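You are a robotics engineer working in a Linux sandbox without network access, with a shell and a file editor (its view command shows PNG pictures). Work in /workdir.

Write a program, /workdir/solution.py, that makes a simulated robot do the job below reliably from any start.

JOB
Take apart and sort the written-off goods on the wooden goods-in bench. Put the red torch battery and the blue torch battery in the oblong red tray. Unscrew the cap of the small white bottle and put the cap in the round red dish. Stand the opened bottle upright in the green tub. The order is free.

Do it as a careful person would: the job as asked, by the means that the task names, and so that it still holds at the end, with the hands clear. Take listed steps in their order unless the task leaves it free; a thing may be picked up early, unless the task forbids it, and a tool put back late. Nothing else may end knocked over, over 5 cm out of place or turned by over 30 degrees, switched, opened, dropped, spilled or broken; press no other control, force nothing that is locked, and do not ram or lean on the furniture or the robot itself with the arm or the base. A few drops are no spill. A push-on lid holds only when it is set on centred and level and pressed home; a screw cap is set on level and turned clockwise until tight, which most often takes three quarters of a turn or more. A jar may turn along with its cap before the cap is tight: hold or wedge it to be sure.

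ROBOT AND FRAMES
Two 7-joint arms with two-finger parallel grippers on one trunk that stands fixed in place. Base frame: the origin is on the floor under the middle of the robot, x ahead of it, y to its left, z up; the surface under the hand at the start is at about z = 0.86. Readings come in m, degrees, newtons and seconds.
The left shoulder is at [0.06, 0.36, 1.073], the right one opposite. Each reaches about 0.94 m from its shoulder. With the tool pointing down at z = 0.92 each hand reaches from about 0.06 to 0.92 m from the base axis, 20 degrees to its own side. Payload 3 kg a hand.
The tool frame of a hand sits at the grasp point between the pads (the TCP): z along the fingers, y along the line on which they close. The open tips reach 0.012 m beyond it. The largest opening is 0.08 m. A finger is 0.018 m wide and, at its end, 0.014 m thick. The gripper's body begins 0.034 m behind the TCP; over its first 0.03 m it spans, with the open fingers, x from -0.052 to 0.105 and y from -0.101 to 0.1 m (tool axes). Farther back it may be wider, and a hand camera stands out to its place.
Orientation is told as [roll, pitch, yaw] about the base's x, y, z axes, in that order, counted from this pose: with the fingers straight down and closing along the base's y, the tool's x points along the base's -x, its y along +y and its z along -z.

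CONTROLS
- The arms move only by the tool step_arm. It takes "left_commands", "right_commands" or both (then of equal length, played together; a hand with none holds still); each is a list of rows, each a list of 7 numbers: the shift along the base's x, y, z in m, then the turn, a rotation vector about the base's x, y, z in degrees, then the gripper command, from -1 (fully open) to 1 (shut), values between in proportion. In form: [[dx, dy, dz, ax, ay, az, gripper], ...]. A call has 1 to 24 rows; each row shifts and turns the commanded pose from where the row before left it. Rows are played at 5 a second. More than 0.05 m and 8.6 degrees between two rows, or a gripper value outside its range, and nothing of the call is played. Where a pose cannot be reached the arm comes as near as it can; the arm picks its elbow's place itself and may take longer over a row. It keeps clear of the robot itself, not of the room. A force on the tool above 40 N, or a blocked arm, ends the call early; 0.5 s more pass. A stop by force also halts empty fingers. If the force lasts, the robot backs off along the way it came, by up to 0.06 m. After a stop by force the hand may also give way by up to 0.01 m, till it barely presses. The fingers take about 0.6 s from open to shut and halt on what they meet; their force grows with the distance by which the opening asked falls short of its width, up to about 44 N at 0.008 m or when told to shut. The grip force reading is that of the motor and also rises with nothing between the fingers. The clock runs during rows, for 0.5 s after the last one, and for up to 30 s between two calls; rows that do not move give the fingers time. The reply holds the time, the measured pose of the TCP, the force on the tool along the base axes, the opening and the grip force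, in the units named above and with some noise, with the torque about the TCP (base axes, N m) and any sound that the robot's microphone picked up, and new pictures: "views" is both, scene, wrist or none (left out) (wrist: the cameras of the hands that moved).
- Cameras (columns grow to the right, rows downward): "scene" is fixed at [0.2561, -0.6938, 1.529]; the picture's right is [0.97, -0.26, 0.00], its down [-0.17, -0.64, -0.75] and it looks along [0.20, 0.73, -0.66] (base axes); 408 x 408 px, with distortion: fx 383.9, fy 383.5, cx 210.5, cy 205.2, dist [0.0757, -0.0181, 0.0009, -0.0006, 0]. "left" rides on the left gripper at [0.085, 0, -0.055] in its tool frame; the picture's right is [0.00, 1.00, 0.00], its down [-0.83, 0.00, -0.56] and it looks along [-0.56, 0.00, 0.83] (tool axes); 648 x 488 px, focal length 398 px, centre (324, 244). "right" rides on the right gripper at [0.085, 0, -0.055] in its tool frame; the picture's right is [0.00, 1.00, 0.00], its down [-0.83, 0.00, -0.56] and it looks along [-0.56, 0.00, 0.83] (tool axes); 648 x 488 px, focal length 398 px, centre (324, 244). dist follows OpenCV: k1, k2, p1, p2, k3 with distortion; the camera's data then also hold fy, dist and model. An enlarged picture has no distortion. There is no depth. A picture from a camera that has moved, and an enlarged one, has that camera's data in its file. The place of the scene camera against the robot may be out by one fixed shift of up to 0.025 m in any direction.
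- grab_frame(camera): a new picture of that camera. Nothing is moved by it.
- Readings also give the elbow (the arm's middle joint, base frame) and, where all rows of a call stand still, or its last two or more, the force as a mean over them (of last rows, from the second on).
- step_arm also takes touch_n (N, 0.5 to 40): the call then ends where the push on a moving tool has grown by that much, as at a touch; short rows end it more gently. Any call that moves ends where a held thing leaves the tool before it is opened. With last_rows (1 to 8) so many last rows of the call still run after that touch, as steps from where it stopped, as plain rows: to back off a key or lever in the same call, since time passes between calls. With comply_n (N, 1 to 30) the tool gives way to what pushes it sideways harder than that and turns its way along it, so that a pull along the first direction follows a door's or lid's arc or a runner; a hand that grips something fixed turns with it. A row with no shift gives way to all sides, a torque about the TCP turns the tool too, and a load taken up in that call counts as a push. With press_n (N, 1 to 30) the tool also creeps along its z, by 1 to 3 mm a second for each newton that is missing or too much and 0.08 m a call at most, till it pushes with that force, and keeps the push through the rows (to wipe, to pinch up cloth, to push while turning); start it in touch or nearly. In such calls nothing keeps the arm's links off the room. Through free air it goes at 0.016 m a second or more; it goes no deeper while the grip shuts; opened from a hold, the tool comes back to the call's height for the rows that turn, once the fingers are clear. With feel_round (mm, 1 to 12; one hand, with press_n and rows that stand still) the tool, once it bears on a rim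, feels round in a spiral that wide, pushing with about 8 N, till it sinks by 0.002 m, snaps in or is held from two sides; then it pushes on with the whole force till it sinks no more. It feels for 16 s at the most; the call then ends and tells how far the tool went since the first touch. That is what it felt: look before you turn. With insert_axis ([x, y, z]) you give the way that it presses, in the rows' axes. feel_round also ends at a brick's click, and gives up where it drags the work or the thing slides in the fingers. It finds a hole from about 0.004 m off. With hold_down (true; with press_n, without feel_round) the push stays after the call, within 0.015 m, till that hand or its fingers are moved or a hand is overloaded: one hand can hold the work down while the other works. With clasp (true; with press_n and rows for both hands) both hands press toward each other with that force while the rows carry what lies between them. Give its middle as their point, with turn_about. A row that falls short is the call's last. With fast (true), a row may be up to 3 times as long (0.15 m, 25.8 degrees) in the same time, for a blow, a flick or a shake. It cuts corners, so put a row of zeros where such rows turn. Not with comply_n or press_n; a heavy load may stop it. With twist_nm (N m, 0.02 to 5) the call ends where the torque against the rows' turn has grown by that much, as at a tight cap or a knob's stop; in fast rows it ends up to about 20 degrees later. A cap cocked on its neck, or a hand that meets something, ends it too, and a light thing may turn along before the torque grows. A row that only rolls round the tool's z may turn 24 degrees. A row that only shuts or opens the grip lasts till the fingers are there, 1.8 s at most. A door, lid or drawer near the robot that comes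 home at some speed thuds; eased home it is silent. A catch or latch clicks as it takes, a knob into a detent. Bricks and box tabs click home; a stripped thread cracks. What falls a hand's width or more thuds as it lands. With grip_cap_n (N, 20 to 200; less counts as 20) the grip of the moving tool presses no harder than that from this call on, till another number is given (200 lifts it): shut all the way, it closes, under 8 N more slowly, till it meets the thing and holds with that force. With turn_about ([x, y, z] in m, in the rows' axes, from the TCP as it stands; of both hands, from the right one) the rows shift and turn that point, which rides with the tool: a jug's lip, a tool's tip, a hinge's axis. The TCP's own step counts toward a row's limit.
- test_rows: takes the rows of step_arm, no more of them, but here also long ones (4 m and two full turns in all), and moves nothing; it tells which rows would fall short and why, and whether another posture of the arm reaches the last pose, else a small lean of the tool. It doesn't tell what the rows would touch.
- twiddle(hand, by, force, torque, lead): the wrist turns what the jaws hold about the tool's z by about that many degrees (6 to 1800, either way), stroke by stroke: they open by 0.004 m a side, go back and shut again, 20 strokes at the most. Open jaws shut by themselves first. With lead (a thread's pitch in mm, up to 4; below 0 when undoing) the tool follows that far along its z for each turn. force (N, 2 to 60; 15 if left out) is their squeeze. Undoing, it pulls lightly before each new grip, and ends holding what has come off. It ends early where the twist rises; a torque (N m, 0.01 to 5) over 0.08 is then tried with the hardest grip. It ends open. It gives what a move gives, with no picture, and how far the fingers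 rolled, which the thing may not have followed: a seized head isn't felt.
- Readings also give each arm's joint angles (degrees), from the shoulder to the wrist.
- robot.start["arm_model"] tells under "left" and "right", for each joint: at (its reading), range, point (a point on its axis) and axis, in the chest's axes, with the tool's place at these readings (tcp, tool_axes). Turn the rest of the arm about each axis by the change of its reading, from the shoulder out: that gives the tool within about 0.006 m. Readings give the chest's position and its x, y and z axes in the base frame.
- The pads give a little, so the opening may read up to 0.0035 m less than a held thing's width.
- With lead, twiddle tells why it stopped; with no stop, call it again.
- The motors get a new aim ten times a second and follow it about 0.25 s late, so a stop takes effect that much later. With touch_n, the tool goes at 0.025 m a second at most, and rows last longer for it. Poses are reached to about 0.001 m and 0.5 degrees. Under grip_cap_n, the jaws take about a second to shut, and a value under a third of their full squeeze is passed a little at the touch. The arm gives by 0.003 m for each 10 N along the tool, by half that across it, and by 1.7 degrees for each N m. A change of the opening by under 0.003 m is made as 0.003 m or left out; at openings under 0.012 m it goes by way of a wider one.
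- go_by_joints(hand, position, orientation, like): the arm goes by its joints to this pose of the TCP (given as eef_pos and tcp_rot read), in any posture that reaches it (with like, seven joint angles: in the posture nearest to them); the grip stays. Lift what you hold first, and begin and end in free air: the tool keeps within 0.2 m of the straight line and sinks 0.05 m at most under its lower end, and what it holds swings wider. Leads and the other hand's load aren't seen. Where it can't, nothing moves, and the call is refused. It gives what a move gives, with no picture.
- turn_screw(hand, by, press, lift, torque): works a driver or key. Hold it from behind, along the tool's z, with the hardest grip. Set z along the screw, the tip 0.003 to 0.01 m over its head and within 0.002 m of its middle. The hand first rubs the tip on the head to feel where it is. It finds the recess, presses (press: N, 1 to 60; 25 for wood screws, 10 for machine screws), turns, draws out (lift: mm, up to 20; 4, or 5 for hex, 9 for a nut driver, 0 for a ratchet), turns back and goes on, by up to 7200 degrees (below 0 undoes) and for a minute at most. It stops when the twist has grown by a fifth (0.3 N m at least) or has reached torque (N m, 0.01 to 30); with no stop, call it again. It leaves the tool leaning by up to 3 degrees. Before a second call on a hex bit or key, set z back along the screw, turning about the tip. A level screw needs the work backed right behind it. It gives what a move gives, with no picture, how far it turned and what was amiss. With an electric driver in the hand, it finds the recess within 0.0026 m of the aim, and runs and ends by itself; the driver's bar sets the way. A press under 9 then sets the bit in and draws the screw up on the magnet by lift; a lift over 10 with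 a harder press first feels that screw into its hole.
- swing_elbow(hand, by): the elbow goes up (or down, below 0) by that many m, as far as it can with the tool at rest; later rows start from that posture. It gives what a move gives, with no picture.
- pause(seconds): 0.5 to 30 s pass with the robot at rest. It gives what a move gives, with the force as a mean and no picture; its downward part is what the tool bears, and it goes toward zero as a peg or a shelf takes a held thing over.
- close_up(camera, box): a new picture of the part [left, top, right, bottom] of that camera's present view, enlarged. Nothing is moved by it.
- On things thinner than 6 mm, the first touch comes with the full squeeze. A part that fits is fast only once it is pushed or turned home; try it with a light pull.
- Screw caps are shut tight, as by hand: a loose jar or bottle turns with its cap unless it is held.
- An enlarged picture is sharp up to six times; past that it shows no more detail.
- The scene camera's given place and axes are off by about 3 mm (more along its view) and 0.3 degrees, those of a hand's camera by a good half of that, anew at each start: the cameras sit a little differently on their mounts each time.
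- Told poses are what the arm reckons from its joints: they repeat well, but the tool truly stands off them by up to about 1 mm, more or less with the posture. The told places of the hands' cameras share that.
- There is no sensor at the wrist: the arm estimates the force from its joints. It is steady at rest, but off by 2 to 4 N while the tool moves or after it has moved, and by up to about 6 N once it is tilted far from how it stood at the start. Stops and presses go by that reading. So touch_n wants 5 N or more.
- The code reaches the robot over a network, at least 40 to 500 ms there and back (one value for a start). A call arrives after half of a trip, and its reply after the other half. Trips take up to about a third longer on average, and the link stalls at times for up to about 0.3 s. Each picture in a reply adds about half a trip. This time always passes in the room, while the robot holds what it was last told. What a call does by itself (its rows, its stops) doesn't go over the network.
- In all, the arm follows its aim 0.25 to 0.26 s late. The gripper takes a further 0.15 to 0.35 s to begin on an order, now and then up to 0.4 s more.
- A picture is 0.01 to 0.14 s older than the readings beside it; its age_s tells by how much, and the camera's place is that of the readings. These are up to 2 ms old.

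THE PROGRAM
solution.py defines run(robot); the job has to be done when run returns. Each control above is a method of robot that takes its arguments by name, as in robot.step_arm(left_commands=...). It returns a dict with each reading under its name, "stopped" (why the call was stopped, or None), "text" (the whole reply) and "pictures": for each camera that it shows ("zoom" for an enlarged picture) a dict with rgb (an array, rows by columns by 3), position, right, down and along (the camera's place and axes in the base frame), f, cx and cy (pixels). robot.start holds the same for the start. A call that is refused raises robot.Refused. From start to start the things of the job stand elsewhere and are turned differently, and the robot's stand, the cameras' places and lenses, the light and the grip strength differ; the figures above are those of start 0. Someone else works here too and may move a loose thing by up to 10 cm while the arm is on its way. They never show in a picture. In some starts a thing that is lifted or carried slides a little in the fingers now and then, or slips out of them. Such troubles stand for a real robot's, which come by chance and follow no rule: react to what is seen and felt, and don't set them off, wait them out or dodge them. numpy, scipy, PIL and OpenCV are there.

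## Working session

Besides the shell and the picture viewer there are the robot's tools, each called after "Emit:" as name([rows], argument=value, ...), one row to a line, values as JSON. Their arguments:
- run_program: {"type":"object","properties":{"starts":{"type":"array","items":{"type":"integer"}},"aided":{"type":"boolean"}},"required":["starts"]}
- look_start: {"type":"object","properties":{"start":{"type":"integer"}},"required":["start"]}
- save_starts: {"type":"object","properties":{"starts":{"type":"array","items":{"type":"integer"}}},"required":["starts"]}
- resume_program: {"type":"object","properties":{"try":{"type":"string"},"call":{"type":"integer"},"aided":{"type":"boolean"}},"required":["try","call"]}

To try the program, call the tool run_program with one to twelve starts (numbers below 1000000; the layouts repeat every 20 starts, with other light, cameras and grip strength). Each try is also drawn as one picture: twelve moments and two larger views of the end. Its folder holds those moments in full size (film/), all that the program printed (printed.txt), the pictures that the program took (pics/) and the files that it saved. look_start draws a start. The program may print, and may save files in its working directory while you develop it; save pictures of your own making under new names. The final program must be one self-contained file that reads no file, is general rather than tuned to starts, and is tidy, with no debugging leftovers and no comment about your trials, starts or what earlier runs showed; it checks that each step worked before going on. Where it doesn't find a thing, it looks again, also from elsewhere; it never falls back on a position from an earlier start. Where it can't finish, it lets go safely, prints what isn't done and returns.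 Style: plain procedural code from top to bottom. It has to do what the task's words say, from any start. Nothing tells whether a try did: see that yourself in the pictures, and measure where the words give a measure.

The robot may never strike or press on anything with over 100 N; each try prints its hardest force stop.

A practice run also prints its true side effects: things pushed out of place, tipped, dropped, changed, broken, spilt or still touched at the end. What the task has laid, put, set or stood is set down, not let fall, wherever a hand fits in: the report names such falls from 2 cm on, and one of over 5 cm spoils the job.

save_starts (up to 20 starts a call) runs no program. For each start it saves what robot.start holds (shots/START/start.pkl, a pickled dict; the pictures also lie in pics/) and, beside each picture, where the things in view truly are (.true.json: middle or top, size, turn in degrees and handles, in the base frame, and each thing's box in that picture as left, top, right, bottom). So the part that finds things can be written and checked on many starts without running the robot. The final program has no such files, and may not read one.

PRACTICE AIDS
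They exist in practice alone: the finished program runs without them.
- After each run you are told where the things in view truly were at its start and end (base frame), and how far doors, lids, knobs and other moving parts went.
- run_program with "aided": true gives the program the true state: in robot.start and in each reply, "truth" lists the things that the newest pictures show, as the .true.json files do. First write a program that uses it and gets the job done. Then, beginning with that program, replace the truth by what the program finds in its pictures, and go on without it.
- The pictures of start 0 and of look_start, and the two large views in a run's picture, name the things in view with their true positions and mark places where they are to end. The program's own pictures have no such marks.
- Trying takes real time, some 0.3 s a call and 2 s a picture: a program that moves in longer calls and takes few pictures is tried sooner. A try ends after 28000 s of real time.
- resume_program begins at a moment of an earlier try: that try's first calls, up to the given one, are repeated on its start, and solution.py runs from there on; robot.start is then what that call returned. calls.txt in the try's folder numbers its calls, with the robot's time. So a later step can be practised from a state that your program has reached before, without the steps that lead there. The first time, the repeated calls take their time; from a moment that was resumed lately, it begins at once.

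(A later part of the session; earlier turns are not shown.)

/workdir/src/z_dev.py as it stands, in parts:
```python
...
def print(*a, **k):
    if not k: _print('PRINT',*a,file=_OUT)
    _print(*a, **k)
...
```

```bash
cd /workdir && cat src/z_dev.py build.sh lg.sh ev.py mont.py; ls runs; ls runs/005_start4 | head
```

```text
# ---- development wrapper
import pickle, sys, time, traceback
_real_run = run
_LOG = []
_OUT = open('dev.txt', 'w')
def _say(*a): print(*a, file=_OUT); _OUT.flush()
def _where():
    names=[f.name for f in traceback.extract_stack() if f.name in _FUNCS and f.name not in ('run','play','move','wait','set_opening','take_view')]
    return '>'.join(names[-3:])
class _Spy:
    def __init__(s, r): s.r=r; s.start=r.start; s.Refused=r.Refused; s.n=0; _LOG.append(('start', r.start)); s.T={}
    def __getattr__(s, name):
        def call(**kw):
            try: r=getattr(s.r,name)(**kw)
            except s.Refused as e: _say('REFUSED',name,e); raise
            s.n+=1; w=_where(); _LOG.append((w,r))
            h=kw.get('hand') or kw.get('camera') or next((k[:-9] for k in kw if k.endswith('_commands')),None)
            extra=''.join(' ## '+l for l in r['text'].split('\n') if 'heard' in l or 'rolled' in l or 'strokes:' in l)
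            if r.get('stopped'): extra+=' STOP '+r['stopped'][:75]
            if h and h+'_eef_pos' in r:
                _say(s.n,r['time'],w,h[0].upper(),r[h+'_eef_pos'],'yaw',round(r[h+'_tcp_rot'][2]),'F',r[h+'_contact_force'],'w',r[h+'_gripper_width'],'q',np.round(r[h+'_joint angles']).astype(int).tolist(),extra)
            elif extra: _say(s.n,name,extra)
            if r.get('truth'): s.truth=r['truth']
            return r
        return call
_note=note
def note(job, views, name):
    ok=_note(job, views, name); t=job['things'].get(name)
    _say('     note',name,ok,*( (t['middle'].round(4),'U' if is_upright(t) else 'L%d'%heading(t['axes'][:,2]),round(t.get('score',0),2),_err(job,name,t)) if ok else ()))
    return ok
_TN={'red battery':'torch battery','blue battery':'torch battery','bottle':'pill bottle','cap':'lid','dish':'ball dish','tray':'faulty goods tray','tub':'food waste tub'}
def _err(job,name,t):
    c=[x for x in getattr(job['robot'],'truth',[]) if x['name']==_TN[name] and 'centre' in x]
    if not c: return ''
    m=t['middle']+(0.048-SHAPES[t['kind']]['height']/2)*t['axes'][:,2]*(name=='bottle')
    x=min(c,key=lambda x:np.linalg.norm(m-x['centre'])); return 'err %s tilt %s'%(((m-x['centre'])*1000).round().astype(int),x.get('tilt'))
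_close=close_on
def close_on(job, hand, name, thing, size):
    ok=_close(job, hand, name, thing, size); _say('     close',name,ok,thing['middle'].round(4),round(thing.get('score',0),2),_err(job,name,thing)); return ok
_settle=settle
def settle(view, guess, containers, steps=STEPS):
    t=_settle(view, guess, containers, steps)
    if sys._getframe(1).f_code.co_name not in ('search','<genexpr>','<listcomp>'): _say('     check',t['kind'],round(t['score'],2),round(difference(t,guess),4))
    return t
_print=print
def print(*a, **k):
    if not k: _print('PRINT',*a,file=_OUT)
    _print(*a, **k)
_FUNCS={k for k,v in globals().items() if callable(v) and not k.startswith('_')}
def run(robot):
    try: (globals().get('_test') or _real_run)(_Spy(robot))
    except BaseException: _say(traceback.format_exc()); raise
    finally: pickle.dump(_LOG, open('log.pkl','wb'))
#!/bin/bash
cd /workdir; cat src/a_head.py src/b_see.py src/c_act.py > solution.py
if [ "$1" = dev ]; then cat src/z_dev.py $2 >> solution.py; fi
python3 -c "import ast;ast.parse(open('/workdir/solution.py').read())"; wc -l solution.py
#!/bin/bash
# compact log view: lg.sh run from-regex count
sed -e 's/ q \[[^]]*\]//' -e 's/  */ /g' -e 's/stopped in //' -e 's/the force on the tool changed.*/touch/' -e 's/open_and_sort_bottle/oasb/' $1/dev.txt | grep -v -E '>(park|travel|turn_down|turn_sideways)( |>)|^[0-9]+ [0-9.]+ survey' | sed -n "/$2/,\$p" | head -${3:-30} | cut -c1-150
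import pickle, sys, time, glob, numpy as np, cv2
cv2.setNumThreads(1)
exec(open('src/a_head.py').read()+open('src/b_see.py').read())
R0=np.diag([-1.,1,-1])
def toolR(a): return Rotation.from_euler('xyz',a,degrees=True).as_matrix()@R0
NAME={'ball dish':'dish','food waste tub':'tub','faulty goods tray':'tray'}
def frames(path):
    L=pickle.load(open(path,'rb')); S={}; wood={'left':np.array([.21,-.32]),'right':np.array([.21,-.32])}
    for i,(tag,r) in enumerate(L):
        S.update(r)
        for cam,pic in r.get('pictures',{}).items():
            if cam not in wood or pic['along'][2]>-0.5: continue
            yield i,tag,cam,pic,dict(S),r.get('truth',[])
def truths(tr):
    T={}; tr=[t for t in tr if 'centre' in t and 'size' in t]; d={t['name']:t for t in tr}
    for t in tr:
        n=t['name']; c=np.array(t['centre'])
        if n in NAME: T.setdefault(NAME[n],[]).append(dict(kind=NAME[n],middle=c,axes=turn(Z,t['yaw']+(90 if 'tub' in n else 0))))
        elif n=='torch battery':
            for k in ('red battery','blue battery'): T.setdefault(k,[]).append(dict(kind=k,middle=c-Z*0.001*(t['tilt']<30),axes=turn(Y,t['tilt'])))
        elif n=='pill bottle':
            cap='lid' in d and np.linalg.norm(c-d['lid']['centre'])<0.047
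            k='capped bottle' if cap else 'open bottle'
            T[k]=[dict(kind=k,middle=c+Z*(SHAPES[k]['height']/2-0.048)*(t['tilt']<30),axes=turn(Y,t['tilt']))]
        elif n=='lid' and not ('pill bottle' in d and np.linalg.norm(c-d['pill bottle']['centre'])<0.047):
            T['cap']=[dict(kind='cap',middle=c,axes=np.eye(3))]
    return T
def viewof(pic,S,cam,T):
    p=np.array(S[cam+'_eef_pos']); R=toolR(S[cam+'_tcp_rot'])
    hid=finger_solids(p,R,S[cam+'_gripper_width']); held=[]
    for k,ts in T.items():
        for t in ts:
            if np.linalg.norm(t['middle']-p)<0.06 and S[cam+'_grasp_force']>10: hid.append(placed(t,SHAPES[k]['rings'].reshape(-1,3)*1.15)); held.append(t)
    return make_view(pic,np.array([.21,-.32]),hid),held
def draw(im,view,t,col):
    px,_=outline(view,t); cv2.polylines(im,[(px*16).astype(np.int32)],True,col,1,cv2.LINE_AA,4)
    cv2.putText(im,'%s %.2f'%(t['kind'][:6],t['score']),tuple(int(v) for v in px.min(0)),0,0.45,col,1)
if __name__=='__main__':
    ims=[]
    want=[('survey',0),('survey',1),('hover b0',1),('over tray',1),('clear',1),('down pill bottle',0),('over dish',1),('over tub',0),('survey',3)]
    F=list(frames(sys.argv[1]))
    for tag,k in want:
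        i,tag,cam,pic,S,tr=[f for f in F if f[1]==tag][k]; T=truths(tr); view,held=viewof(pic,S,cam,T)
        im=(pic['rgb']*(0.5+0.5*view['open'][...,None])).astype(np.uint8); s=''
        for kind in SHAPES:
            t0=time.time(); t=search(view,kind,[T[c][0] for c in CONTAINERS if c in T])
            if t and t['score']>0.3:
                e=min([np.linalg.norm((t['middle']-x['middle'])[:2]) for x in T.get(kind,[])],default=9)
                s+=' | %s %.2f %s e%.0f %.1fs'%(kind,t['score'],'U' if is_upright(t) else 'L',e*1000,time.time()-t0)
                if t['score']>0.45: draw(im,view,t,(0,255,255) if e<0.01 else (255,255,0))
        print(tag,s); ims.append(im)
    W=np.vstack([np.hstack(ims[i:i+3]) for i in (0,3,6)])
    cv2.imwrite('v/m.png',cv2.resize(W,None,fx=.8,fy=.8,interpolation=cv2.INTER_AREA)[...,::-1])
import sys
from PIL import Image, ImageDraw
out=sys.argv[1]; cols=int(sys.argv[2]); w=int(sys.argv[3]); fs=sys.argv[4:]
h=w*488//648
W=Image.new('RGB',(w*cols,h*((len(fs)+cols-1)//cols)))
for i,f in enumerate(fs):
    im=Image.open(f).convert('RGB'); s=min(w/im.width,h/im.height); im=im.resize((int(im.width*s),int(im.height*s)))
    ImageDraw.Draw(im).text((3,3),f.split('/')[-1],fill=(255,255,0))
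    W.paste(im,((i%cols)*w,(i//cols)*h))
W.save(out)
002_start0
003_start1
004_start1
004_start12
004_start2
004_start3
004_start4
004_start6
005_start4
005_start6
calls.txt
dev.txt
film
film.png
log.pkl
pics
printed.txt
solution.py
```

```bash
cd /workdir && grep -n -E '^(25[0-9]|26[0-9]|27[0-9]|28[0-9]|29[0-9]|30[0-9]) |note|PRINT|close|check' runs/005_start4/dev.txt | sed -n '/^[0-9]*:250 /,/^[0-9]*:309 /p' | sed -e 's/ q \[[^]]*\]//' -e 's/  */ /g' | cut -c1-190 | head -90; ls runs/005_start4/pics | head -60
```

```text
198:250 414.6 open_and_sort_bottle>unscrew R [0.4676, -0.0505, 1.1181] yaw -140 F [2.0, -0.4, 0.5] w 0.0435 ## fingers rolled: -400.0 ## strokes: 3 STOP it has come off its thread and is sti
199:251 417.1 open_and_sort_bottle>unscrew R [0.4676, -0.0507, 1.1486] yaw -140 F [-1.2, -0.4, -0.4] w 0.0435 
200:252 422.7 open_and_sort_bottle>put>travel R [0.4556, -0.1996, 1.149] yaw 55 F [-1.0, 0.1, 0.2] w 0.0435 
201:253 425.1 open_and_sort_bottle>put>travel R [0.4516, -0.2489, 1.1485] yaw 0 F [-0.1, 0.6, 0.5] w 0.0435 
202:254 427.1 open_and_sort_bottle>put>travel R [0.4518, -0.2478, 0.9923] yaw 0 F [-2.2, 0.1, 1.9] w 0.0435 
203: note dish True [ 0.4475 -0.25 0.878 ] U 0.79 err [-2 0 0] tilt 0
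204:257 430.0 open_and_sort_bottle>put R [0.4472, -0.25, 0.9919] yaw 0 F [-0.9, -1.3, -1.3] w 0.0435 
205:258 431.2 open_and_sort_bottle>put R [0.4481, -0.2497, 0.9604] yaw 0 F [-1.5, 0.7, -0.3] w 0.0435 
206:259 436.1 open_and_sort_bottle>put>lower R [0.4482, -0.2501, 0.8839] yaw 0 F [-1.5, 0.2, 1.7] w 0.0435 
207:260 437.6 open_and_sort_bottle>put>lower R [0.4468, -0.2496, 0.879] yaw 0 F [-1.3, -0.2, 0.5] w 0.0435 
208:261 439.0 open_and_sort_bottle>put>let_go R [0.4468, -0.2497, 0.8789] yaw 0 F [-1.0, 0.0, 0.2] w 0.0585 
209:262 440.7 open_and_sort_bottle>put>let_go R [0.4472, -0.2498, 0.9185] yaw 0 F [0.0, 0.1, -0.5] w 0.0588 
210:263 442.5 open_and_sort_bottle>put>let_go R [0.4467, -0.2497, 1.019] yaw 0 F [1.1, -1.2, -0.1] w 0.0639 
211: note cap False
212:266 446.6 put>look_for>travel R [0.4061, -0.2503, 1.1803] yaw 0 F [-1.1, -1.7, -1.0] w 0.0643 
213: note cap False
214:269 450.3 look_for>park>travel R [0.3797, -0.3398, 1.2504] yaw 0 F [1.3, -0.3, 0.2] w 0.0646 
215: note cap True [0.7015 0.0195 0.881 ] L-18 0.61 err [ 321 360 -364] tilt 0
216:272 453.8 open_and_sort_bottle>take_top R [0.3804, -0.34, 1.175] yaw 0 F [-0.5, -0.6, -0.2] w 0.0649 
217:273 456.8 open_and_sort_bottle>take_top R [0.4676, -0.0502, 1.1742] yaw 0 F [1.5, 0.2, 0.2] w 0.0649 
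218:276 460.0 open_and_sort_bottle>take_top R [0.4673, -0.0498, 1.1387] yaw 0 F [0.1, 0.4, 0.2] w 0.0649 
219:PRINT Trying again: the bottle is not seen upright in the hand that holds it.
220:279 465.0 clear_hands>park>travel R [0.3807, -0.3405, 1.2508] yaw 0 F [-1.1, 0.0, -0.6] w 0.0653 
221:280 466.4 clear_hands>turn_down L [0.4674, 0.0114, 1.0407] yaw 68 F [3.5, 2.1, 3.1] w 0.049 
222:281 468.6 clear_hands>turn_down L [0.4683, 0.1686, 1.1302] yaw 57 F [4.0, 1.6, 2.6] w 0.049 
223:282 472.0 clear_hands>turn_down L [0.4683, 0.2498, 1.1705] yaw -90 F [-0.2, -0.3, -1.2] w 0.049 
224:283 475.3 clear_hands>put>travel L [0.5079, -0.0912, 1.1712] yaw -90 F [0.4, 1.0, -1.2] w 0.049 
225:284 477.4 clear_hands>put>travel L [0.5082, -0.0913, 1.0072] yaw -90 F [-1.7, 0.5, -1.1] w 0.049 
226:285 478.6 clear_hands>put L [0.5081, -0.091, 0.9735] yaw -90 F [0.4, -0.8, 0.1] w 0.049 
227:286 483.4 clear_hands>put>lower L [0.5076, -0.0913, 0.8954] yaw -90 F [-0.1, -0.1, -0.7] w 0.049 
228:287 485.8 clear_hands>put>lower L [0.5085, -0.0911, 0.887] yaw -90 F [-1.9, 1.1, 5.6] w 0.049 
229:288 487.7 clear_hands>put>let_go L [0.5085, -0.0911, 0.887] yaw -90 F [-1.0, -0.3, -0.3] w 0.067 
230:289 489.4 clear_hands>put>let_go L [0.5087, -0.0913, 0.9244] yaw -90 F [-0.3, -0.2, -0.3] w 0.067 
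231:290 491.0 clear_hands>put>let_go L [0.5079, -0.0904, 1.0269] yaw -90 F [-1.5, 1.3, -0.8] w 0.0799 
232: note bottle True [ 0.515 -0.1093 0.886 ] L-89 0.91 err [0 0 0] tilt 90
233:293 497.6 clear_hands>park>travel L [0.3805, 0.3402, 1.25] yaw 0 F [-1.4, -0.4, 0.3] w 0.0799 
234:294 498.6 bring_within_reach>park>travel R [0.3799, -0.3398, 1.2499] yaw 0 F [-2.0, 0.0, -0.6] w 0.066 
235:295 502.8 pick>reach_for>travel L [0.5154, -0.0907, 1.022] yaw -89 F [-0.8, 0.3, 0.8] w 0.0799 
236: note bottle True [ 0.515 -0.109 0.886] L-90 0.91 err [0 0 0] tilt 90
237:300 508.8 stand_up>pick>reach_for L [0.515, -0.0906, 1.0222] yaw -90 F [-0.2, 0.5, 1.4] w 0.0799 
238:301 510.2 stand_up>pick>reach_for L [0.5149, -0.0916, 0.9428] yaw -90 F [-1.6, -0.5, 0.0] w 0.0799 
239: note bottle True [ 0.515 -0.109 0.886] L-90 0.91 err [0 0 0] tilt 90
240:304 513.6 stand_up>pick>reach_for L [0.5148, -0.0909, 0.9369] yaw -90 F [0.2, -0.9, 0.4] w 0.0799 
241:305 516.6 stand_up>pick>reach_for L [0.5145, -0.0912, 0.8856] yaw -90 F [-0.1, -1.0, 0.4] w 0.0799 
242: check open bottle 0.78 0.0018
243:308 520.8 pick>close_on>close_on L [0.5145, -0.0912, 0.8859] yaw -90 F [-0.4, -0.3, 0.9] w 0.0483 
244: close bottle True [ 0.515 -0.109 0.886] 0.91 err [1 0 1] tilt 91
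245:309 523.0 open_and_sort_bottle>stand_up>pick L [0.5142, -0.0909, 1.0062] yaw -90 F [-0.5, 0.6, -1.7] w 0.0483 
000_left.json
000_left.png
000_right.json
000_right.png
000_scene.json
000_scene.png
006_left.json
006_left.png
011_right.json
011_right.png
017_left.json
017_left.png
020_left.json
020_left.png
025_left.json
025_left.png
030_left.json
030_left.png
036_left.json
036_left.png
048_left.json
048_left.png
053_left.json
053_left.png
056_left.json
056_left.png
061_left.json
061_left.png
066_left.json
066_left.png
072_left.json
072_left.png
075_left.json
075_left.png
079_left.json
079_left.png
083_left.json
083_left.png
088_left.json
088_left.png
091_left.json
091_left.png
1001_right.json
1001_right.png
1004_right.json
1004_right.png
1007_right.json
1007_right.png
1010_right.json
1010_right.png
1013_right.json
1013_right.png
1016_right.json
1016_right.png
1019_right.json
1019_right.png
1022_right.json
1022_right.png
1028_right.json
1028_right.png
```

```bash
cd /workdir && ls runs/005_start4/pics | grep png | grep -E '^2[4-9][0-9]_' ; ls runs/005_start4/pics | grep png | grep -E '^3[0-2][0-9]_'
```

```text
241_left.png
244_left.png
248_left.png
251_left.png
264_left.png
269_right.png
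272_right.png
276_right.png
280_right.png
297_right.png
307_right.png
310_right.png
313_right.png
317_right.png
321_right.png
```

```bash
cd /workdir && P=runs/005_start4/pics; python3 mont.py v/m.png 3 520 $P/297_right.png $P/307_right.png $P/310_right.png $P/313_right.png $P/317_right.png $P/321_right.png $P/269_right.png $P/276_right.png $P/280_right.png; sed -n 290,325p runs/005_start4/calls.txt | cut -c1-150
```

```text
290 491.0 s step_arm
291 492.3 s pause
292 492.6 s grab_frame
293 497.6 s step_arm
294 498.6 s step_arm
295 502.8 s step_arm
296 504.1 s pause
297 504.4 s grab_frame
298 506.6 s pause
299 506.8 s grab_frame
300 508.8 s step_arm
301 510.2 s step_arm
302 511.5 s pause
303 511.8 s grab_frame
304 513.6 s step_arm
305 516.6 s step_arm
306 517.9 s pause
307 518.2 s grab_frame
308 520.8 s step_arm
309 523.0 s step_arm
310 526.4 s step_arm
311 529.8 s step_arm
312 533.0 s step_arm
313 534.4 s step_arm
314 537.5 s step_arm
315 538.8 s pause
316 539.1 s grab_frame
317 540.5 s step_arm
318 541.8 s pause
319 542.1 s grab_frame
320 545.4 s step_arm
321 547.6 s step_arm
322 549.9 s step_arm
323 553.4 s step_arm
324 556.6 s step_arm
325 558.7 s step_arm
```

View /workdir/v/m.png

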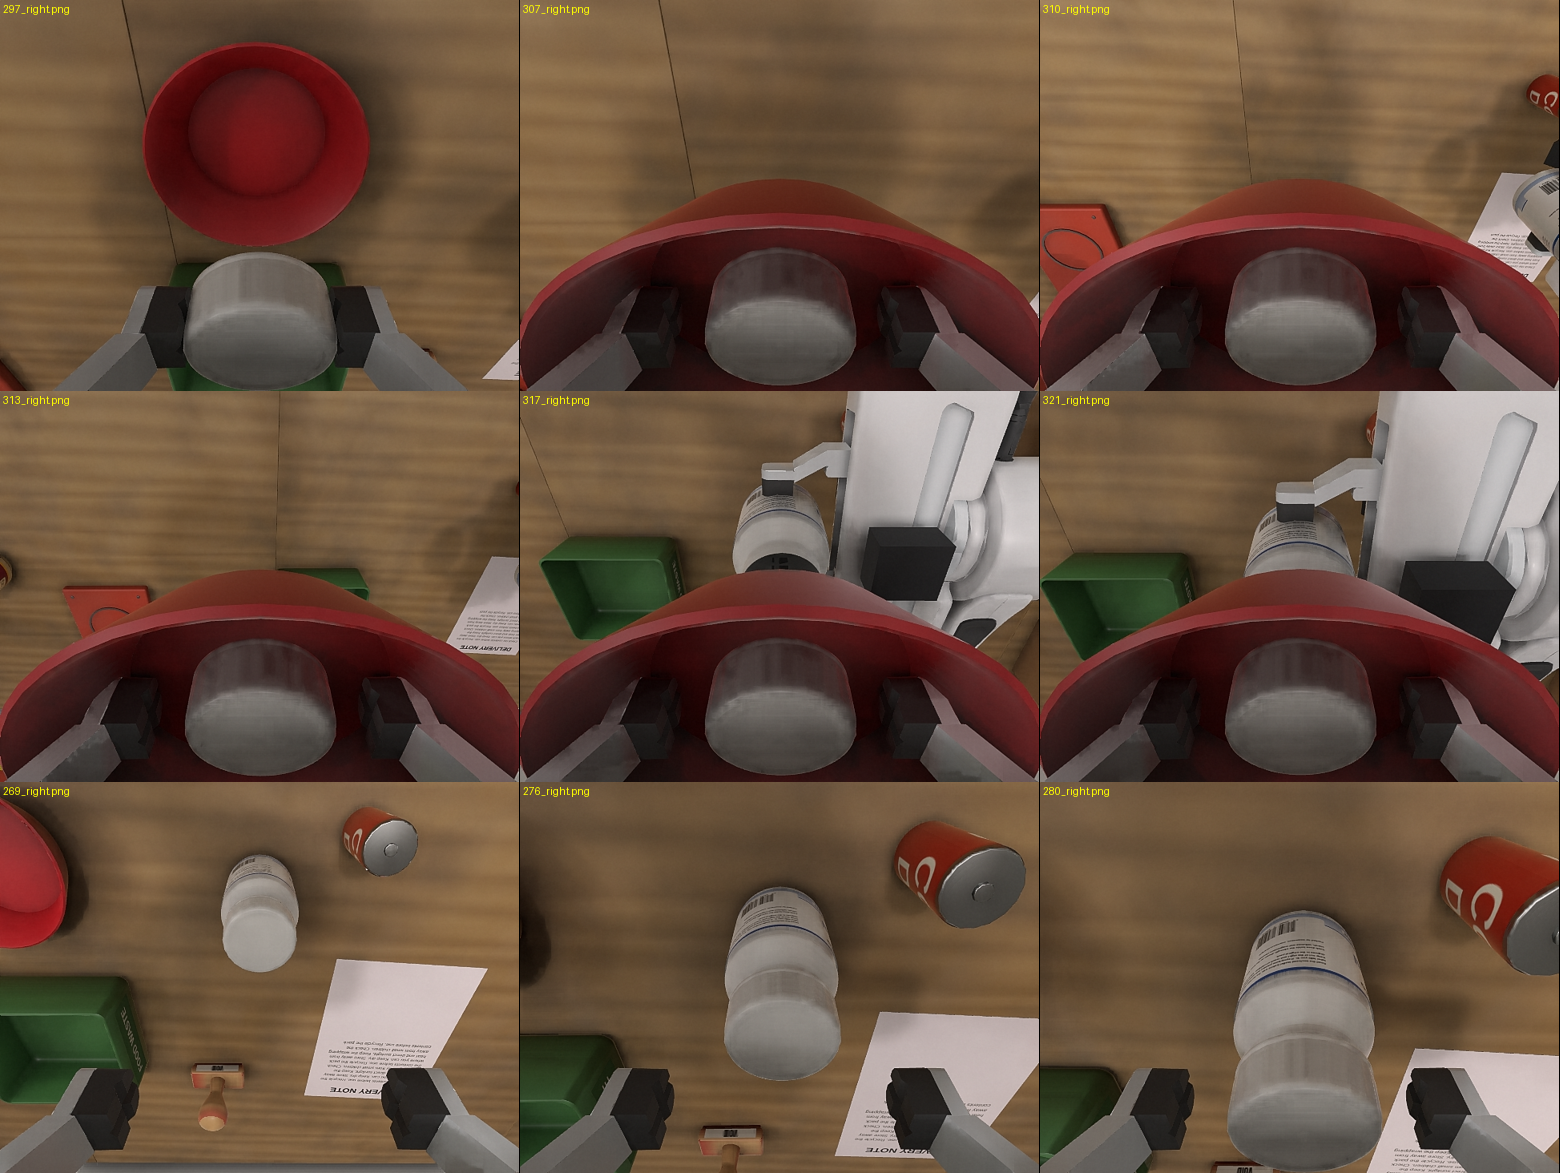

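```bash
cd /workdir && grep -n -i -A14 'over dish' runs/004_start1/solution.py | head -40; grep -n -i -E 'dish' runs/004_start1/dev.txt runs/004_start1/printed.txt 2>/dev/null | cut -c1-170 | head -12; sed -e 's/ q \[[^]]*\]//' -e 's/  */ /g' runs/005_start4/dev.txt | sed -n '14,75p' | cut -c1-150
```

```text
87:            d=T['ball dish'].copy(); move(robot,'right',[d[0],d[1],1.12],ori(),views='wrist',tag='over dish')
88:            move(robot,'right',[d[0],d[1],0.98],ori(),views='wrist',tag='over dish')
89-            if np.linalg.norm(d-T['ball dish'])<0.003: break
90-        move(robot,'right',[d[0],d[1],0.90],ori(),views='wrist',tag='lower')
91-        move(robot,'right',[d[0],d[1],0.868],ori(),views='wrist',tag='set',touch_n=6,step=0.003)
92-        grip(robot,'right',-0.3)
93-        move(robot,'right',[d[0],d[1],0.98],ori(),views='wrist',tag='clear')
94-        G['right']=-1
95-        move(robot,'right',[d[0],d[1],1.17],ori(),views='wrist',tag='clear')
96-        move(robot,'right',[b[0],b[1],1.17],ori(),views='wrist',tag='over open')
97-        c=T['pill bottle']
98-        move(robot,'right',[c[0],c[1],c[2]+0.048+0.03],ori(),views='wrist',tag='over open')
99-        move(robot,'right',[c[0],c[1],c[2]+0.040],ori(),views='wrist',tag='neck',touch_n=8)
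100-        grip(robot,'right',1)
101-        grip(robot,'left',-1)
102-        move(robot,'left',pb-0.07*z,RB,tag='B out',views='wrist')
runs/004_start1/dev.txt:53:over dish t 133.3 stopped None right [0.4507, -0.3504, 1.1204] F [0.6, 1.6, -2.0] w 0.0425 53.8 q [-1, -30, 2, 141, 1, 69, 0]
runs/004_start1/dev.txt:55:over dish t 135.0 stopped None right [0.4496, -0.3501, 0.98] F [0.5, -0.1, -1.4] w 0.0425 53.9 q [-1, -20, 2, 154, 1, 45, 1]
12 22.6 pick>reach_for>travel L [0.4873, 0.1077, 1.0273] yaw 0 F [-0.4, 0.4, 0.0] w 0.0799 
 note blue battery True [0.489 0.108 0.8892] U 0.94 err [-1 -2 -1] tilt 0
17 29.0 sort_away>pick>reach_for L [0.489, 0.1082, 1.0287] yaw 0 F [-0.1, -0.2, 0.0] w 0.0592 
18 30.5 sort_away>pick>reach_for L [0.4883, 0.108, 0.9493] yaw 0 F [-0.4, 0.8, 1.3] w 0.0592 
 note blue battery True [0.489 0.108 0.8892] U 0.88 err [-1 -2 -1] tilt 0
21 33.5 sort_away>pick>reach_for L [0.4897, 0.1082, 0.9432] yaw 0 F [0.4, -0.4, 0.6] w 0.0592 
22 36.2 sort_away>pick>reach_for L [0.4888, 0.1078, 0.8996] yaw 0 F [-0.4, -0.5, 0.8] w 0.0592 
 check blue battery 0.84 0.0007
25 39.5 pick>close_on>close_on L [0.489, 0.1079, 0.8997] yaw 0 F [-0.3, -0.4, 1.5] w 0.033 
 close blue battery True [0.489 0.108 0.8892] 0.88 err [-1 0 -2] tilt 0
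26 41.7 sort_away>pick L [0.4882, 0.1085, 1.0198] yaw 0 F [2.0, 1.0, -1.7] w 0.033 
27 44.1 sort_away>put>travel L [0.387, 0.2993, 1.0202] yaw 0 F [-0.1, -0.5, -1.1] w 0.033 
 note tray True [0.428 0.2985 0.8825] U 0.84 err [-2 -1 0] tilt 0
30 47.1 sort_away>put L [0.3881, 0.299, 1.0196] yaw 0 F [-0.2, -1.0, -1.2] w 0.033 
31 48.3 sort_away>put L [0.3877, 0.298, 0.989] yaw 0 F [-0.1, -0.5, -1.3] w 0.033 
32 53.1 sort_away>put>lower L [0.388, 0.2983, 0.9117] yaw 0 F [0.2, 0.3, -0.6] w 0.033 
33 55.5 sort_away>put>lower L [0.3883, 0.2983, 0.9038] yaw 0 F [0.6, 0.7, 0.4] w 0.033 STOP stopped in row 8 (left hand): the force on the tool change
35 58.5 sort_away>put>let_go L [0.3883, 0.2983, 0.9038] yaw 0 F [0.9, 0.6, -0.2] w 0.051 
36 60.1 sort_away>put>let_go L [0.3881, 0.2986, 0.9434] yaw 0 F [-0.2, -0.1, 0.0] w 0.051 
37 61.7 sort_away>put>let_go L [0.3876, 0.2982, 1.0445] yaw 0 F [-0.5, -0.7, -0.1] w 0.0799 
 note blue battery True [0.388 0.2965 0.8932] U 0.85 err [-1 -1 -1] tilt 0
40 64.6 bring_within_reach>park>travel R [0.3797, -0.3401, 1.2503] yaw 0 F [0.2, -2.9, 1.8] w 0.0799 
41 66.9 pick>reach_for>travel L [0.3684, 0.0988, 1.0285] yaw 0 F [-0.5, 1.0, 0.2] w 0.0799 
 note red battery True [0.3695 0.098 0.8892] U 0.88 err [ 0 -2 -1] tilt 0
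46 73.3 sort_away>pick>reach_for L [0.3697, 0.0982, 1.0287] yaw 0 F [0.3, 0.6, -0.2] w 0.0588 
47 74.7 sort_away>pick>reach_for L [0.3692, 0.0975, 0.948] yaw 0 F [0.7, 0.3, 0.0] w 0.0588 
 note red battery True [0.3695 0.0985 0.8892] U 0.91 err [ 0 -1 -1] tilt 0
50 77.7 sort_away>pick>reach_for L [0.3701, 0.0988, 0.9441] yaw 0 F [-0.8, -0.7, 0.4] w 0.0588 
51 80.3 sort_away>pick>reach_for L [0.3689, 0.0987, 0.8999] yaw 0 F [0.4, -0.4, 0.2] w 0.0588 
 check red battery 0.87 0.0011
54 84.0 pick>close_on>close_on L [0.3688, 0.0987, 0.9] yaw 0 F [0.6, -0.7, 0.2] w 0.033 
 close red battery True [0.3695 0.0985 0.8892] 0.91 err [ 0 0 -2] tilt 0
55 86.2 sort_away>pick L [0.3681, 0.0991, 1.0198] yaw 0 F [-0.2, 0.2, -1.6] w 0.033 
56 88.6 sort_away>put>travel L [0.469, 0.298, 1.0194] yaw 0 F [0.1, -0.6, -0.8] w 0.033 
 note tray True [0.4855 0.299 0.8825] U 0.69 err [56 -1 0] tilt 0
59 91.6 sort_away>put>travel L [0.4453, 0.2993, 1.0202] yaw 0 F [-0.8, -0.2, -0.9] w 0.033 
 note tray True [0.4555 0.299 0.8825] U 0.79 err [26 -1 0] tilt 0
62 94.8 sort_away>put>travel L [0.4951, 0.2993, 1.0204] yaw 0 F [-1.3, 0.3, -1.1] w 0.033 
 note tray False
65 98.9 put>look_for>travel L [0.4159, 0.2995, 1.1793] yaw 0 F [-0.1, 0.3, -0.6] w 0.033 
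 note tray True [0.431 0.3 0.8825] U 0.87 err [1 0 0] tilt 0
68 102.1 sort_away>put>travel L [0.471, 0.3006, 1.1799] yaw 0 F [-0.4, -0.6, -0.8] w 0.033 
69 104.1 sort_away>put>travel L [0.4712, 0.2994, 1.0204] yaw 0 F [-1.4, -1.2, -0.2] w 0.033 
 note tray True [0.4855 0.2985 0.8825] U 0.69 err [56 -1 0] tilt 0
72 107.2 sort_away>put>travel L [0.4458, 0.2988, 1.0197] yaw 0 F [-0.3, 0.2, -1.4] w 0.033 
 note tray True [0.458 0.299 0.8825] U 0.79 err [28 -1 0] tilt 0
PRINT Trying again: no free place for the red battery.
75 110.2 clear_hands>park>travel R [0.3801, -0.3401, 1.2503] yaw 0 F [-0.7, -0.1, 0.1] w 0.0799 
76 113.0 clear_hands>put>travel L [0.4273, 0.0279, 1.0193] yaw -60 F [0.3, -0.1, -1.0] w 0.033 
77 114.2 clear_hands>put L [0.4279, 0.0296, 0.9862] yaw -60 F [-0.3, 0.6, -1.3] w 0.033 
78 119.0 clear_hands>put>lower L [0.4281, 0.0296, 0.9077] yaw -60 F [-0.4, 0.1, -1.1] w 0.033 
79 121.5 clear_hands>put>lower L [0.4285, 0.0289, 0.9] yaw -60 F [0.1, 0.8, 0.9] w 0.033 STOP stopped in row 8 (left hand): the force on the tool chan
81 124.2 clear_hands>put>let_go L [0.4285, 0.0289, 0.9] yaw -60 F [0.3, 0.6, 0.6] w 0.051 
82 125.8 clear_hands>put>let_go L [0.4279, 0.0287, 0.9399] yaw -60 F [0.5, -0.2, -0.9] w 0.051 
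83 127.4 clear_hands>put>let_go L [0.4283, 0.0294, 1.0403] yaw -60 F [-0.6, 0.0, -0.5] w 0.0799 
 note red battery True [0.4278 0.0268 0.8892] U 0.81 err [-1 0 -1] tilt 0
86 132.9 clear_hands>park>travel L [0.3796, 0.3398, 1.2499] yaw 0 F [0.2, -0.9, -0.9] w 0.0799 
87 134.0 bring_within_reach>park>travel R [0.38, -0.3402, 1.2502] yaw 0 F [1.3, -0.7, -0.8] w 0.0799 
88 137.4 pick>reach_for>travel L [0.4288, 0.0275, 1.0281] yaw -60 F [-0.8, 1.2, 1.0] w 0.0799 
 note red battery True [0.428 0.027 0.8892] U 0.8 err [-1 0 -1] tilt 0
93 143.9 sort_away>pick>reach_for L [0.4277, 0.0273, 1.0292] yaw -60 F [-0.6, 0.5, -0.5] w 0.0588 
94 145.3 sort_away>pick>reach_for L [0.4273, 0.0272, 0.9475] yaw -60 F [-0.5, -0.3, 0.4] w 0.0588 
```

```bash
cd /workdir && P=runs/005_start4/pics; python3 mont.py v/m.png 3 520 $P/006_left.png $P/011_right.png $P/036_left.png $P/048_left.png $P/072_left.png $P/075_left.png $P/079_left.png $P/083_left.png $P/088_left.png
```

```text
(no output)
```

View /workdir/v/m.png

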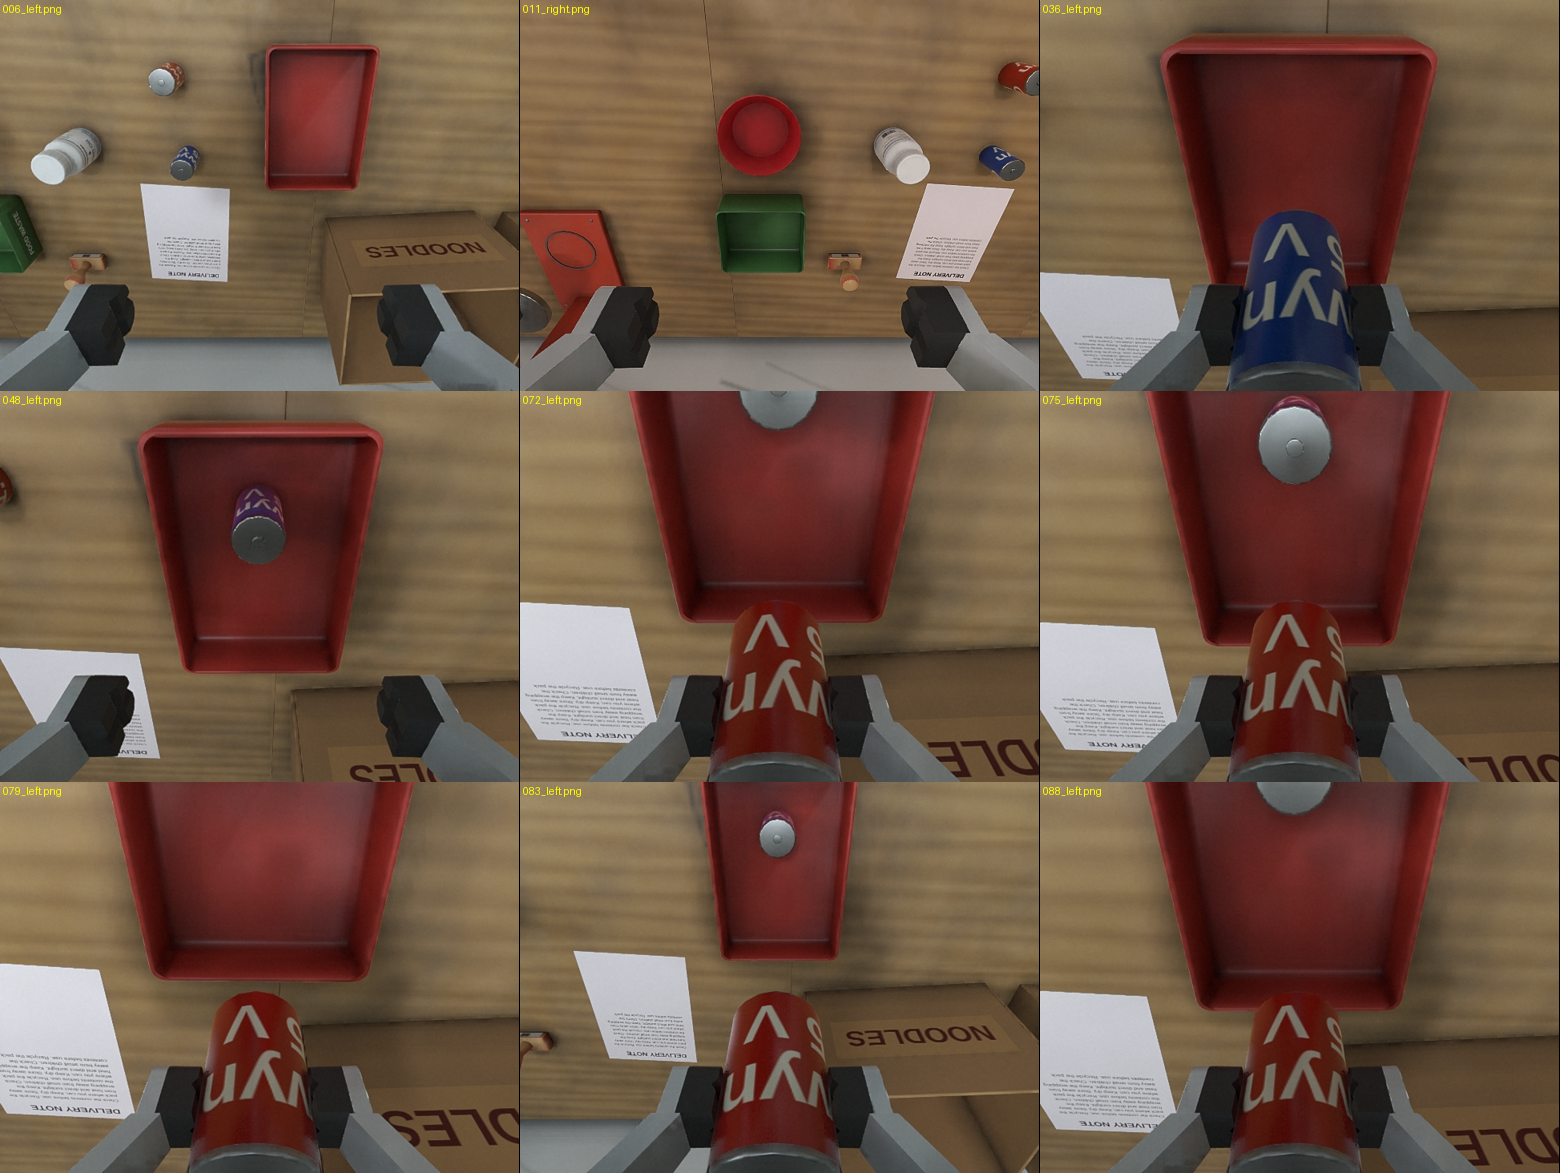

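```bash
cd /workdir && sed -e 's/ q \[[^]]*\]//' -e 's/  */ /g' -e 's/open_and_sort_bottle/oasb/' runs/005_start6/dev.txt | grep -B2 -A3 -E 'left the tool|held thing' | cut -c1-190 | head -70; cat runs/005_start6/printed.txt | cut -c1-150 | uniq -c | head -30
```

```text
404 612.2 clear_hands>put>travel L [0.6092, -0.0911, 1.0067] yaw -90 F [3.0, -1.6, -3.1] w 0.048 
405 613.1 clear_hands>put L [0.6097, -0.0911, 0.9707] yaw -90 F [1.9, 0.3, -3.1] w 0.048 
406 614.4 clear_hands>put>lower L [0.6086, -0.091, 0.9551] yaw -90 F [4.3, 0.1, -2.1] w 0.038 STOP stopped in row 5 (left hand): the held thing left the tool; the commanded p
PRINT While clearing the hands: the bottle slipped out of the left hand.
408 617.0 clear_hands L [0.6094, -0.0912, 0.9548] yaw -90 F [1.7, -0.4, -3.3] w 0.08 
409 618.0 clear_hands>park>travel L [0.6089, -0.0911, 0.9925] yaw -90 F [2.9, 0.2, -2.9] w 0.08 
--
1290 1817.5 clear_hands>park>travel R [0.3805, -0.3399, 1.2504] yaw 0 F [0.5, 1.7, -1.5] w 0.0777 
1291 1820.9 clear_hands>put>travel L [0.5692, -0.091, 1.1799] yaw 0 F [4.0, -1.6, -3.4] w 0.033 
1292 1822.3 clear_hands>put>travel L [0.5691, -0.0915, 1.0489] yaw 0 F [2.8, -2.8, -4.6] w 0.017 ## heard: thud STOP stopped in row 5 (left hand): the held thing left the tool; the commanded
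PRINT While clearing the hands: the red battery slipped out of the left hand.
1294 1825.1 clear_hands L [0.5689, -0.0916, 1.0491] yaw 0 F [4.0, -0.6, -1.6] w 0.0798 
1295 1829.3 clear_hands>park>travel L [0.3799, 0.3405, 1.2507] yaw 0 F [4.3, -1.2, -4.2] w 0.0798 
      4 Trying again: no free place for the red battery.
      4 Trying again: the bottle is not seen upright in the hand that holds it.
      1 While clearing the hands: the bottle slipped out of the left hand.
      4 Trying again: the right hand got no grip on the cap.
      4 Trying again: no free place for the red battery.
      2 Trying again: the bottle is not seen upright in the hand that holds it.
      1 Trying again: the left hand did not get to [0.763 0.104 1.18 ].
      1 Trying again: the right hand did not get to [0.804 0.122 1.022].
      4 Trying again: the right hand got no grip on the cap.
      1 Trying again: no free place for the red battery.
      1 While clearing the hands: the red battery slipped out of the left hand.
      3 Trying again: the left hand got no grip on the red battery.
      1 Trying again: the left hand did not get to [0.763 0.104 1.18 ].
      3 Trying again: the right hand did not get to [0.804 0.121 1.022].
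      4 Trying again: the right hand got no grip on the cap.
      1 Not done: the red battery is not seen in the tray as it should be.
      1 Not done: the bottle is not seen in the tub as it should be.
      1 Not done: the cap is not seen in the dish as it should be.
```

```bash
cd /workdir && cat > tr.py <<'E'
import pickle,sys,numpy as np
L=pickle.load(open(sys.argv[1],'rb')); last={}
for i,(tag,r) in enumerate(L):
    cur={}
    for t in r.get('truth',[]):
        if 'centre' in t and t['name'] in ('torch battery','pill bottle','lid','ball dish','food waste tub','faulty goods tray'):
            cur.setdefault(t['name'],[]).append(t)
    for n,ts in cur.items():
        for t in ts:
            c=np.array(t['centre'])
            if c[2]>0.92: continue
            if all(np.linalg.norm(c-o)>0.012 for o in last.get(n,[])[-3:]):
                last.setdefault(n,[]).append(c); print(i,tag[-28:],n,c.round(3).tolist(),'tilt',t.get('tilt'))
E
python3 tr.py runs/005_start6/log.pkl | awk '$1>395' | head -50; grep -n -E 'did not get' -B3 runs/005_start6/dev.txt | head -12 | cut -c1-200
```

```text
406 clear_hands>put>lower pill bottle [0.619, 0.045, 0.892] tilt 95
672 clear_hands>put>lower torch battery [0.53, -0.091, 0.898] tilt 0
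672 clear_hands>put>lower torch battery [0.49, 0.298, 0.894] tilt 0
847 clear_hands>put>lower pill bottle [0.547, 0.012, 0.891] tilt 90
960 survey>park>travel pill bottle [-0.111, 0.364, 0.048] tilt 0
1292 clear_hands>put>travel torch battery [0.589, -0.022, 0.877] tilt 90
784-1016 1454.0 pick>reach_for>travel L [0.8042, 0.1223, 1.0229] yaw -94 F [3.8, -0.9, -1.9] w 0.0795 q [19, 53, -3, 45, 3, 82, -77] 
785-     note bottle False
786-1019 1458.6 reach_for>look_for>travel L [0.7732, 0.109, 1.1345] yaw -27 F [1.9, 0.6, -2.1] w 0.0795 q [22, 53, -8, 29, 7, 99, -9] 
787:PRINT Trying again: the left hand did not get to [0.763 0.104 1.18 ].
--
789-1021 1463.4 clear_hands>park>travel L [0.3793, 0.3394, 1.2494] yaw 0 F [1.1, -1.9, -2.6] w 0.0795 q [14, -42, -6, 130, -4, 92, 9] 
790-1022 1464.1 bring_within_reach>park>travel L [0.3804, 0.3401, 1.2496] yaw 0 F [0.6, -1.2, -2.7] w 0.0795 q [14, -42, -7, 130, -4, 92, 9] 
791-1023 1469.0 pick>reach_for>travel R [0.7285, 0.0412, 1.0619] yaw -64 F [0.6, 2.2, 0.1] w 0.0767 q [26, 58, 16, 30, -13, 93, 98] 
792:PRINT Trying again: the right hand did not get to [0.804 0.122 1.022].
--
1084-1412 2016.6 pick>reach_for>travel L [0.8035, 0.1229, 1.0227] yaw -94 F [3.7, -1.8, -0.6] w 0.0798 q [9, 53, 19, 46, -15, 82, -72] 
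1085-     note bottle False
```

```bash
cd /workdir && cat > tr2.py <<'E'
import pickle,sys,numpy as np
L=pickle.load(open(sys.argv[1],'rb')); n=sys.argv[2]; a,b=int(sys.argv[3]),int(sys.argv[4]); prev=None
for i,(tag,r) in list(enumerate(L))[a:b]:
    ts=[(np.round(t['centre'],3).tolist(),t.get('tilt'),t.get('yaw')) for t in r.get('truth',[]) if t['name']==n and 'centre' in t]
    if ts and ts!=prev: print(i,r.get('time'),tag[-28:],ts); prev=ts
E
python3 tr2.py runs/005_start6/log.pkl 'pill bottle' 402 430 | head -14; python3 tr2.py runs/005_start6/log.pkl 'pill bottle' 840 965 | head -30;  python3 tr2.py runs/005_start6/log.pkl 'torch battery' 1290 1330 | head -12; sed -e 's/ q \[[^]]*\]//' -e 's/  */ /g' -e 's/open_and_sort_bottle/oasb/' runs/005_start6/dev.txt | sed -n '/^402 /,/^412 /p' | cut -c1-140
```

```text
402 607.5 clear_hands>turn_down [([0.569, 0.224, 1.168], 91, 179.0)]
403 610.4 clear_hands>put>travel [([0.608, -0.116, 1.168], 91, 179.0)]
404 612.2 clear_hands>put>travel [([0.609, -0.116, 1.005], 91, 179.0)]
405 613.1 clear_hands>put [([0.609, -0.116, 0.969], 91, 179.0)]
406 614.4 clear_hands>put>lower [([0.619, 0.045, 0.892], 95, 169.0)]
407 615.5 clear_hands>put>lower [([0.615, 0.042, 0.886], 90, 173.0)]
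840 1188.4 clear_hands>park>travel [([0.568, -0.051, 1.064], 0, 39.0)]
841 1189.5 clear_hands>turn_down [([0.568, 0.009, 1.065], 1, 39.0)]
842 1191.5 clear_hands>turn_down [([0.569, 0.17, 1.155], 0, 39.0)]
843 1194.6 clear_hands>turn_down [([0.569, 0.224, 1.171], 90, 0.0)]
844 1196.8 clear_hands>put>travel [([0.546, 0.011, 1.17], 90, 45.0)]
845 1198.5 clear_hands>put>travel [([0.547, 0.011, 1.005], 90, 45.0)]
846 1199.5 clear_hands>put [([0.546, 0.011, 0.97], 90, 45.0)]
847 1204.0 clear_hands>put>lower [([0.547, 0.012, 0.891], 90, 45.0)]
848 1206.0 clear_hands>put>lower [([0.547, 0.011, 0.885], 91, 45.0)]
850 1208.4 clear_hands>put>let_go [([0.541, 0.005, 0.886], 90, 45.0)]
851 1209.8 clear_hands>put>let_go [([0.545, 0.009, 0.886], 90, 45.0)]
870 1234.6 pick>close_on>close_on [([0.544, 0.008, 0.886], 90, 45.0)]
871 1236.5 nd_sort_bottle>stand_up>pick [([0.544, 0.009, 1.006], 90, 45.0)]
872 1239.1 tand_up>turn_sideways>travel [([0.57, 0.224, 1.171], 90, 0.0)]
873 1242.2 ottle>stand_up>turn_sideways [([0.568, 0.171, 1.153], 0, 27.0)]
874 1244.4 pen_and_sort_bottle>stand_up [([0.569, -0.05, 1.063], 1, 27.0)]
875 1245.5 pen_and_sort_bottle>take_top [([0.57, -0.05, 1.062], 1, 27.0)]
879 1254.1 clear_hands>park>travel [([0.57, -0.05, 1.063], 1, 27.0)]
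880 1255.3 clear_hands>turn_down [([0.57, 0.01, 1.064], 1, 27.0)]
881 1257.2 clear_hands>turn_down [([0.569, 0.171, 1.153], 1, 27.0)]
882 1260.4 clear_hands>turn_down [([0.569, 0.225, 1.172], 91, 0.0)]
883 1262.6 clear_hands>put>travel [([0.544, 0.013, 1.171], 91, 44.0)]
884 1264.3 clear_hands>put>travel [([0.545, 0.013, 1.007], 90, 45.0)]
885 1265.3 clear_hands>put [([0.546, 0.012, 0.971], 91, 45.0)]
886 1269.8 clear_hands>put>lower [([0.546, 0.012, 0.895], 91, 45.0)]
887 1272.4 clear_hands>put>lower [([0.546, 0.012, 0.886], 90, 45.0)]
889 1274.8 clear_hands>put>let_go [([0.551, 0.018, 0.888], 90, 45.0)]
890 1276.2 clear_hands>put>let_go [([0.551, 0.018, 0.929], 90, 45.0)]
891 1277.5 clear_hands>put>let_go [([0.555, 0.023, 1.028], 90, 45.0)]
894 1281.3 put>look_for>travel [([0.525, 0.031, 1.185], 90, 90.0)]
1290 1817.5 clear_hands>park>travel [([0.528, 0.298, 1.171], 0, -178.0), ([0.492, 0.298, 0.894], 0, 179.0)]
1291 1820.9 clear_hands>put>travel [([0.571, -0.091, 1.171], 0, -178.0), ([0.492, 0.298, 0.894], 0, 179.0)]
1292 1822.3 clear_hands>put>travel [([0.589, -0.022, 0.877], 90, 166.0), ([0.492, 0.298, 0.894], 0, 179.0)]
402 607.5 clear_hands>turn_down L [0.5694, 0.2489, 1.1694] yaw -90 F [3.2, -3.0, -4.0] w 0.048 
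403 610.4 clear_hands>put>travel L [0.6086, -0.0912, 1.1699] yaw -90 F [1.3, 0.2, -3.5] w 0.048 
404 612.2 clear_hands>put>travel L [0.6092, -0.0911, 1.0067] yaw -90 F [3.0, -1.6, -3.1] w 0.048 
405 613.1 clear_hands>put L [0.6097, -0.0911, 0.9707] yaw -90 F [1.9, 0.3, -3.1] w 0.048 
406 614.4 clear_hands>put>lower L [0.6086, -0.091, 0.9551] yaw -90 F [4.3, 0.1, -2.1] w 0.038 STOP stopped in row 5 (left hand): the held th
PRINT While clearing the hands: the bottle slipped out of the left hand.
408 617.0 clear_hands L [0.6094, -0.0912, 0.9548] yaw -90 F [1.7, -0.4, -3.3] w 0.08 
409 618.0 clear_hands>park>travel L [0.6089, -0.0911, 0.9925] yaw -90 F [2.9, 0.2, -2.9] w 0.08 
410 622.3 clear_hands>park>travel L [0.3802, 0.3408, 1.2508] yaw 0 F [2.3, -1.7, -3.1] w 0.08 
411 623.1 bring_within_reach>park>travel L [0.3804, 0.3392, 1.2497] yaw 0 F [3.4, -0.6, -2.6] w 0.08 
412 625.4 pick>reach_for>travel R [0.3306, -0.3563, 1.0116] yaw 0 F [1.0, 1.1, 0.2] w 0.0688 
```

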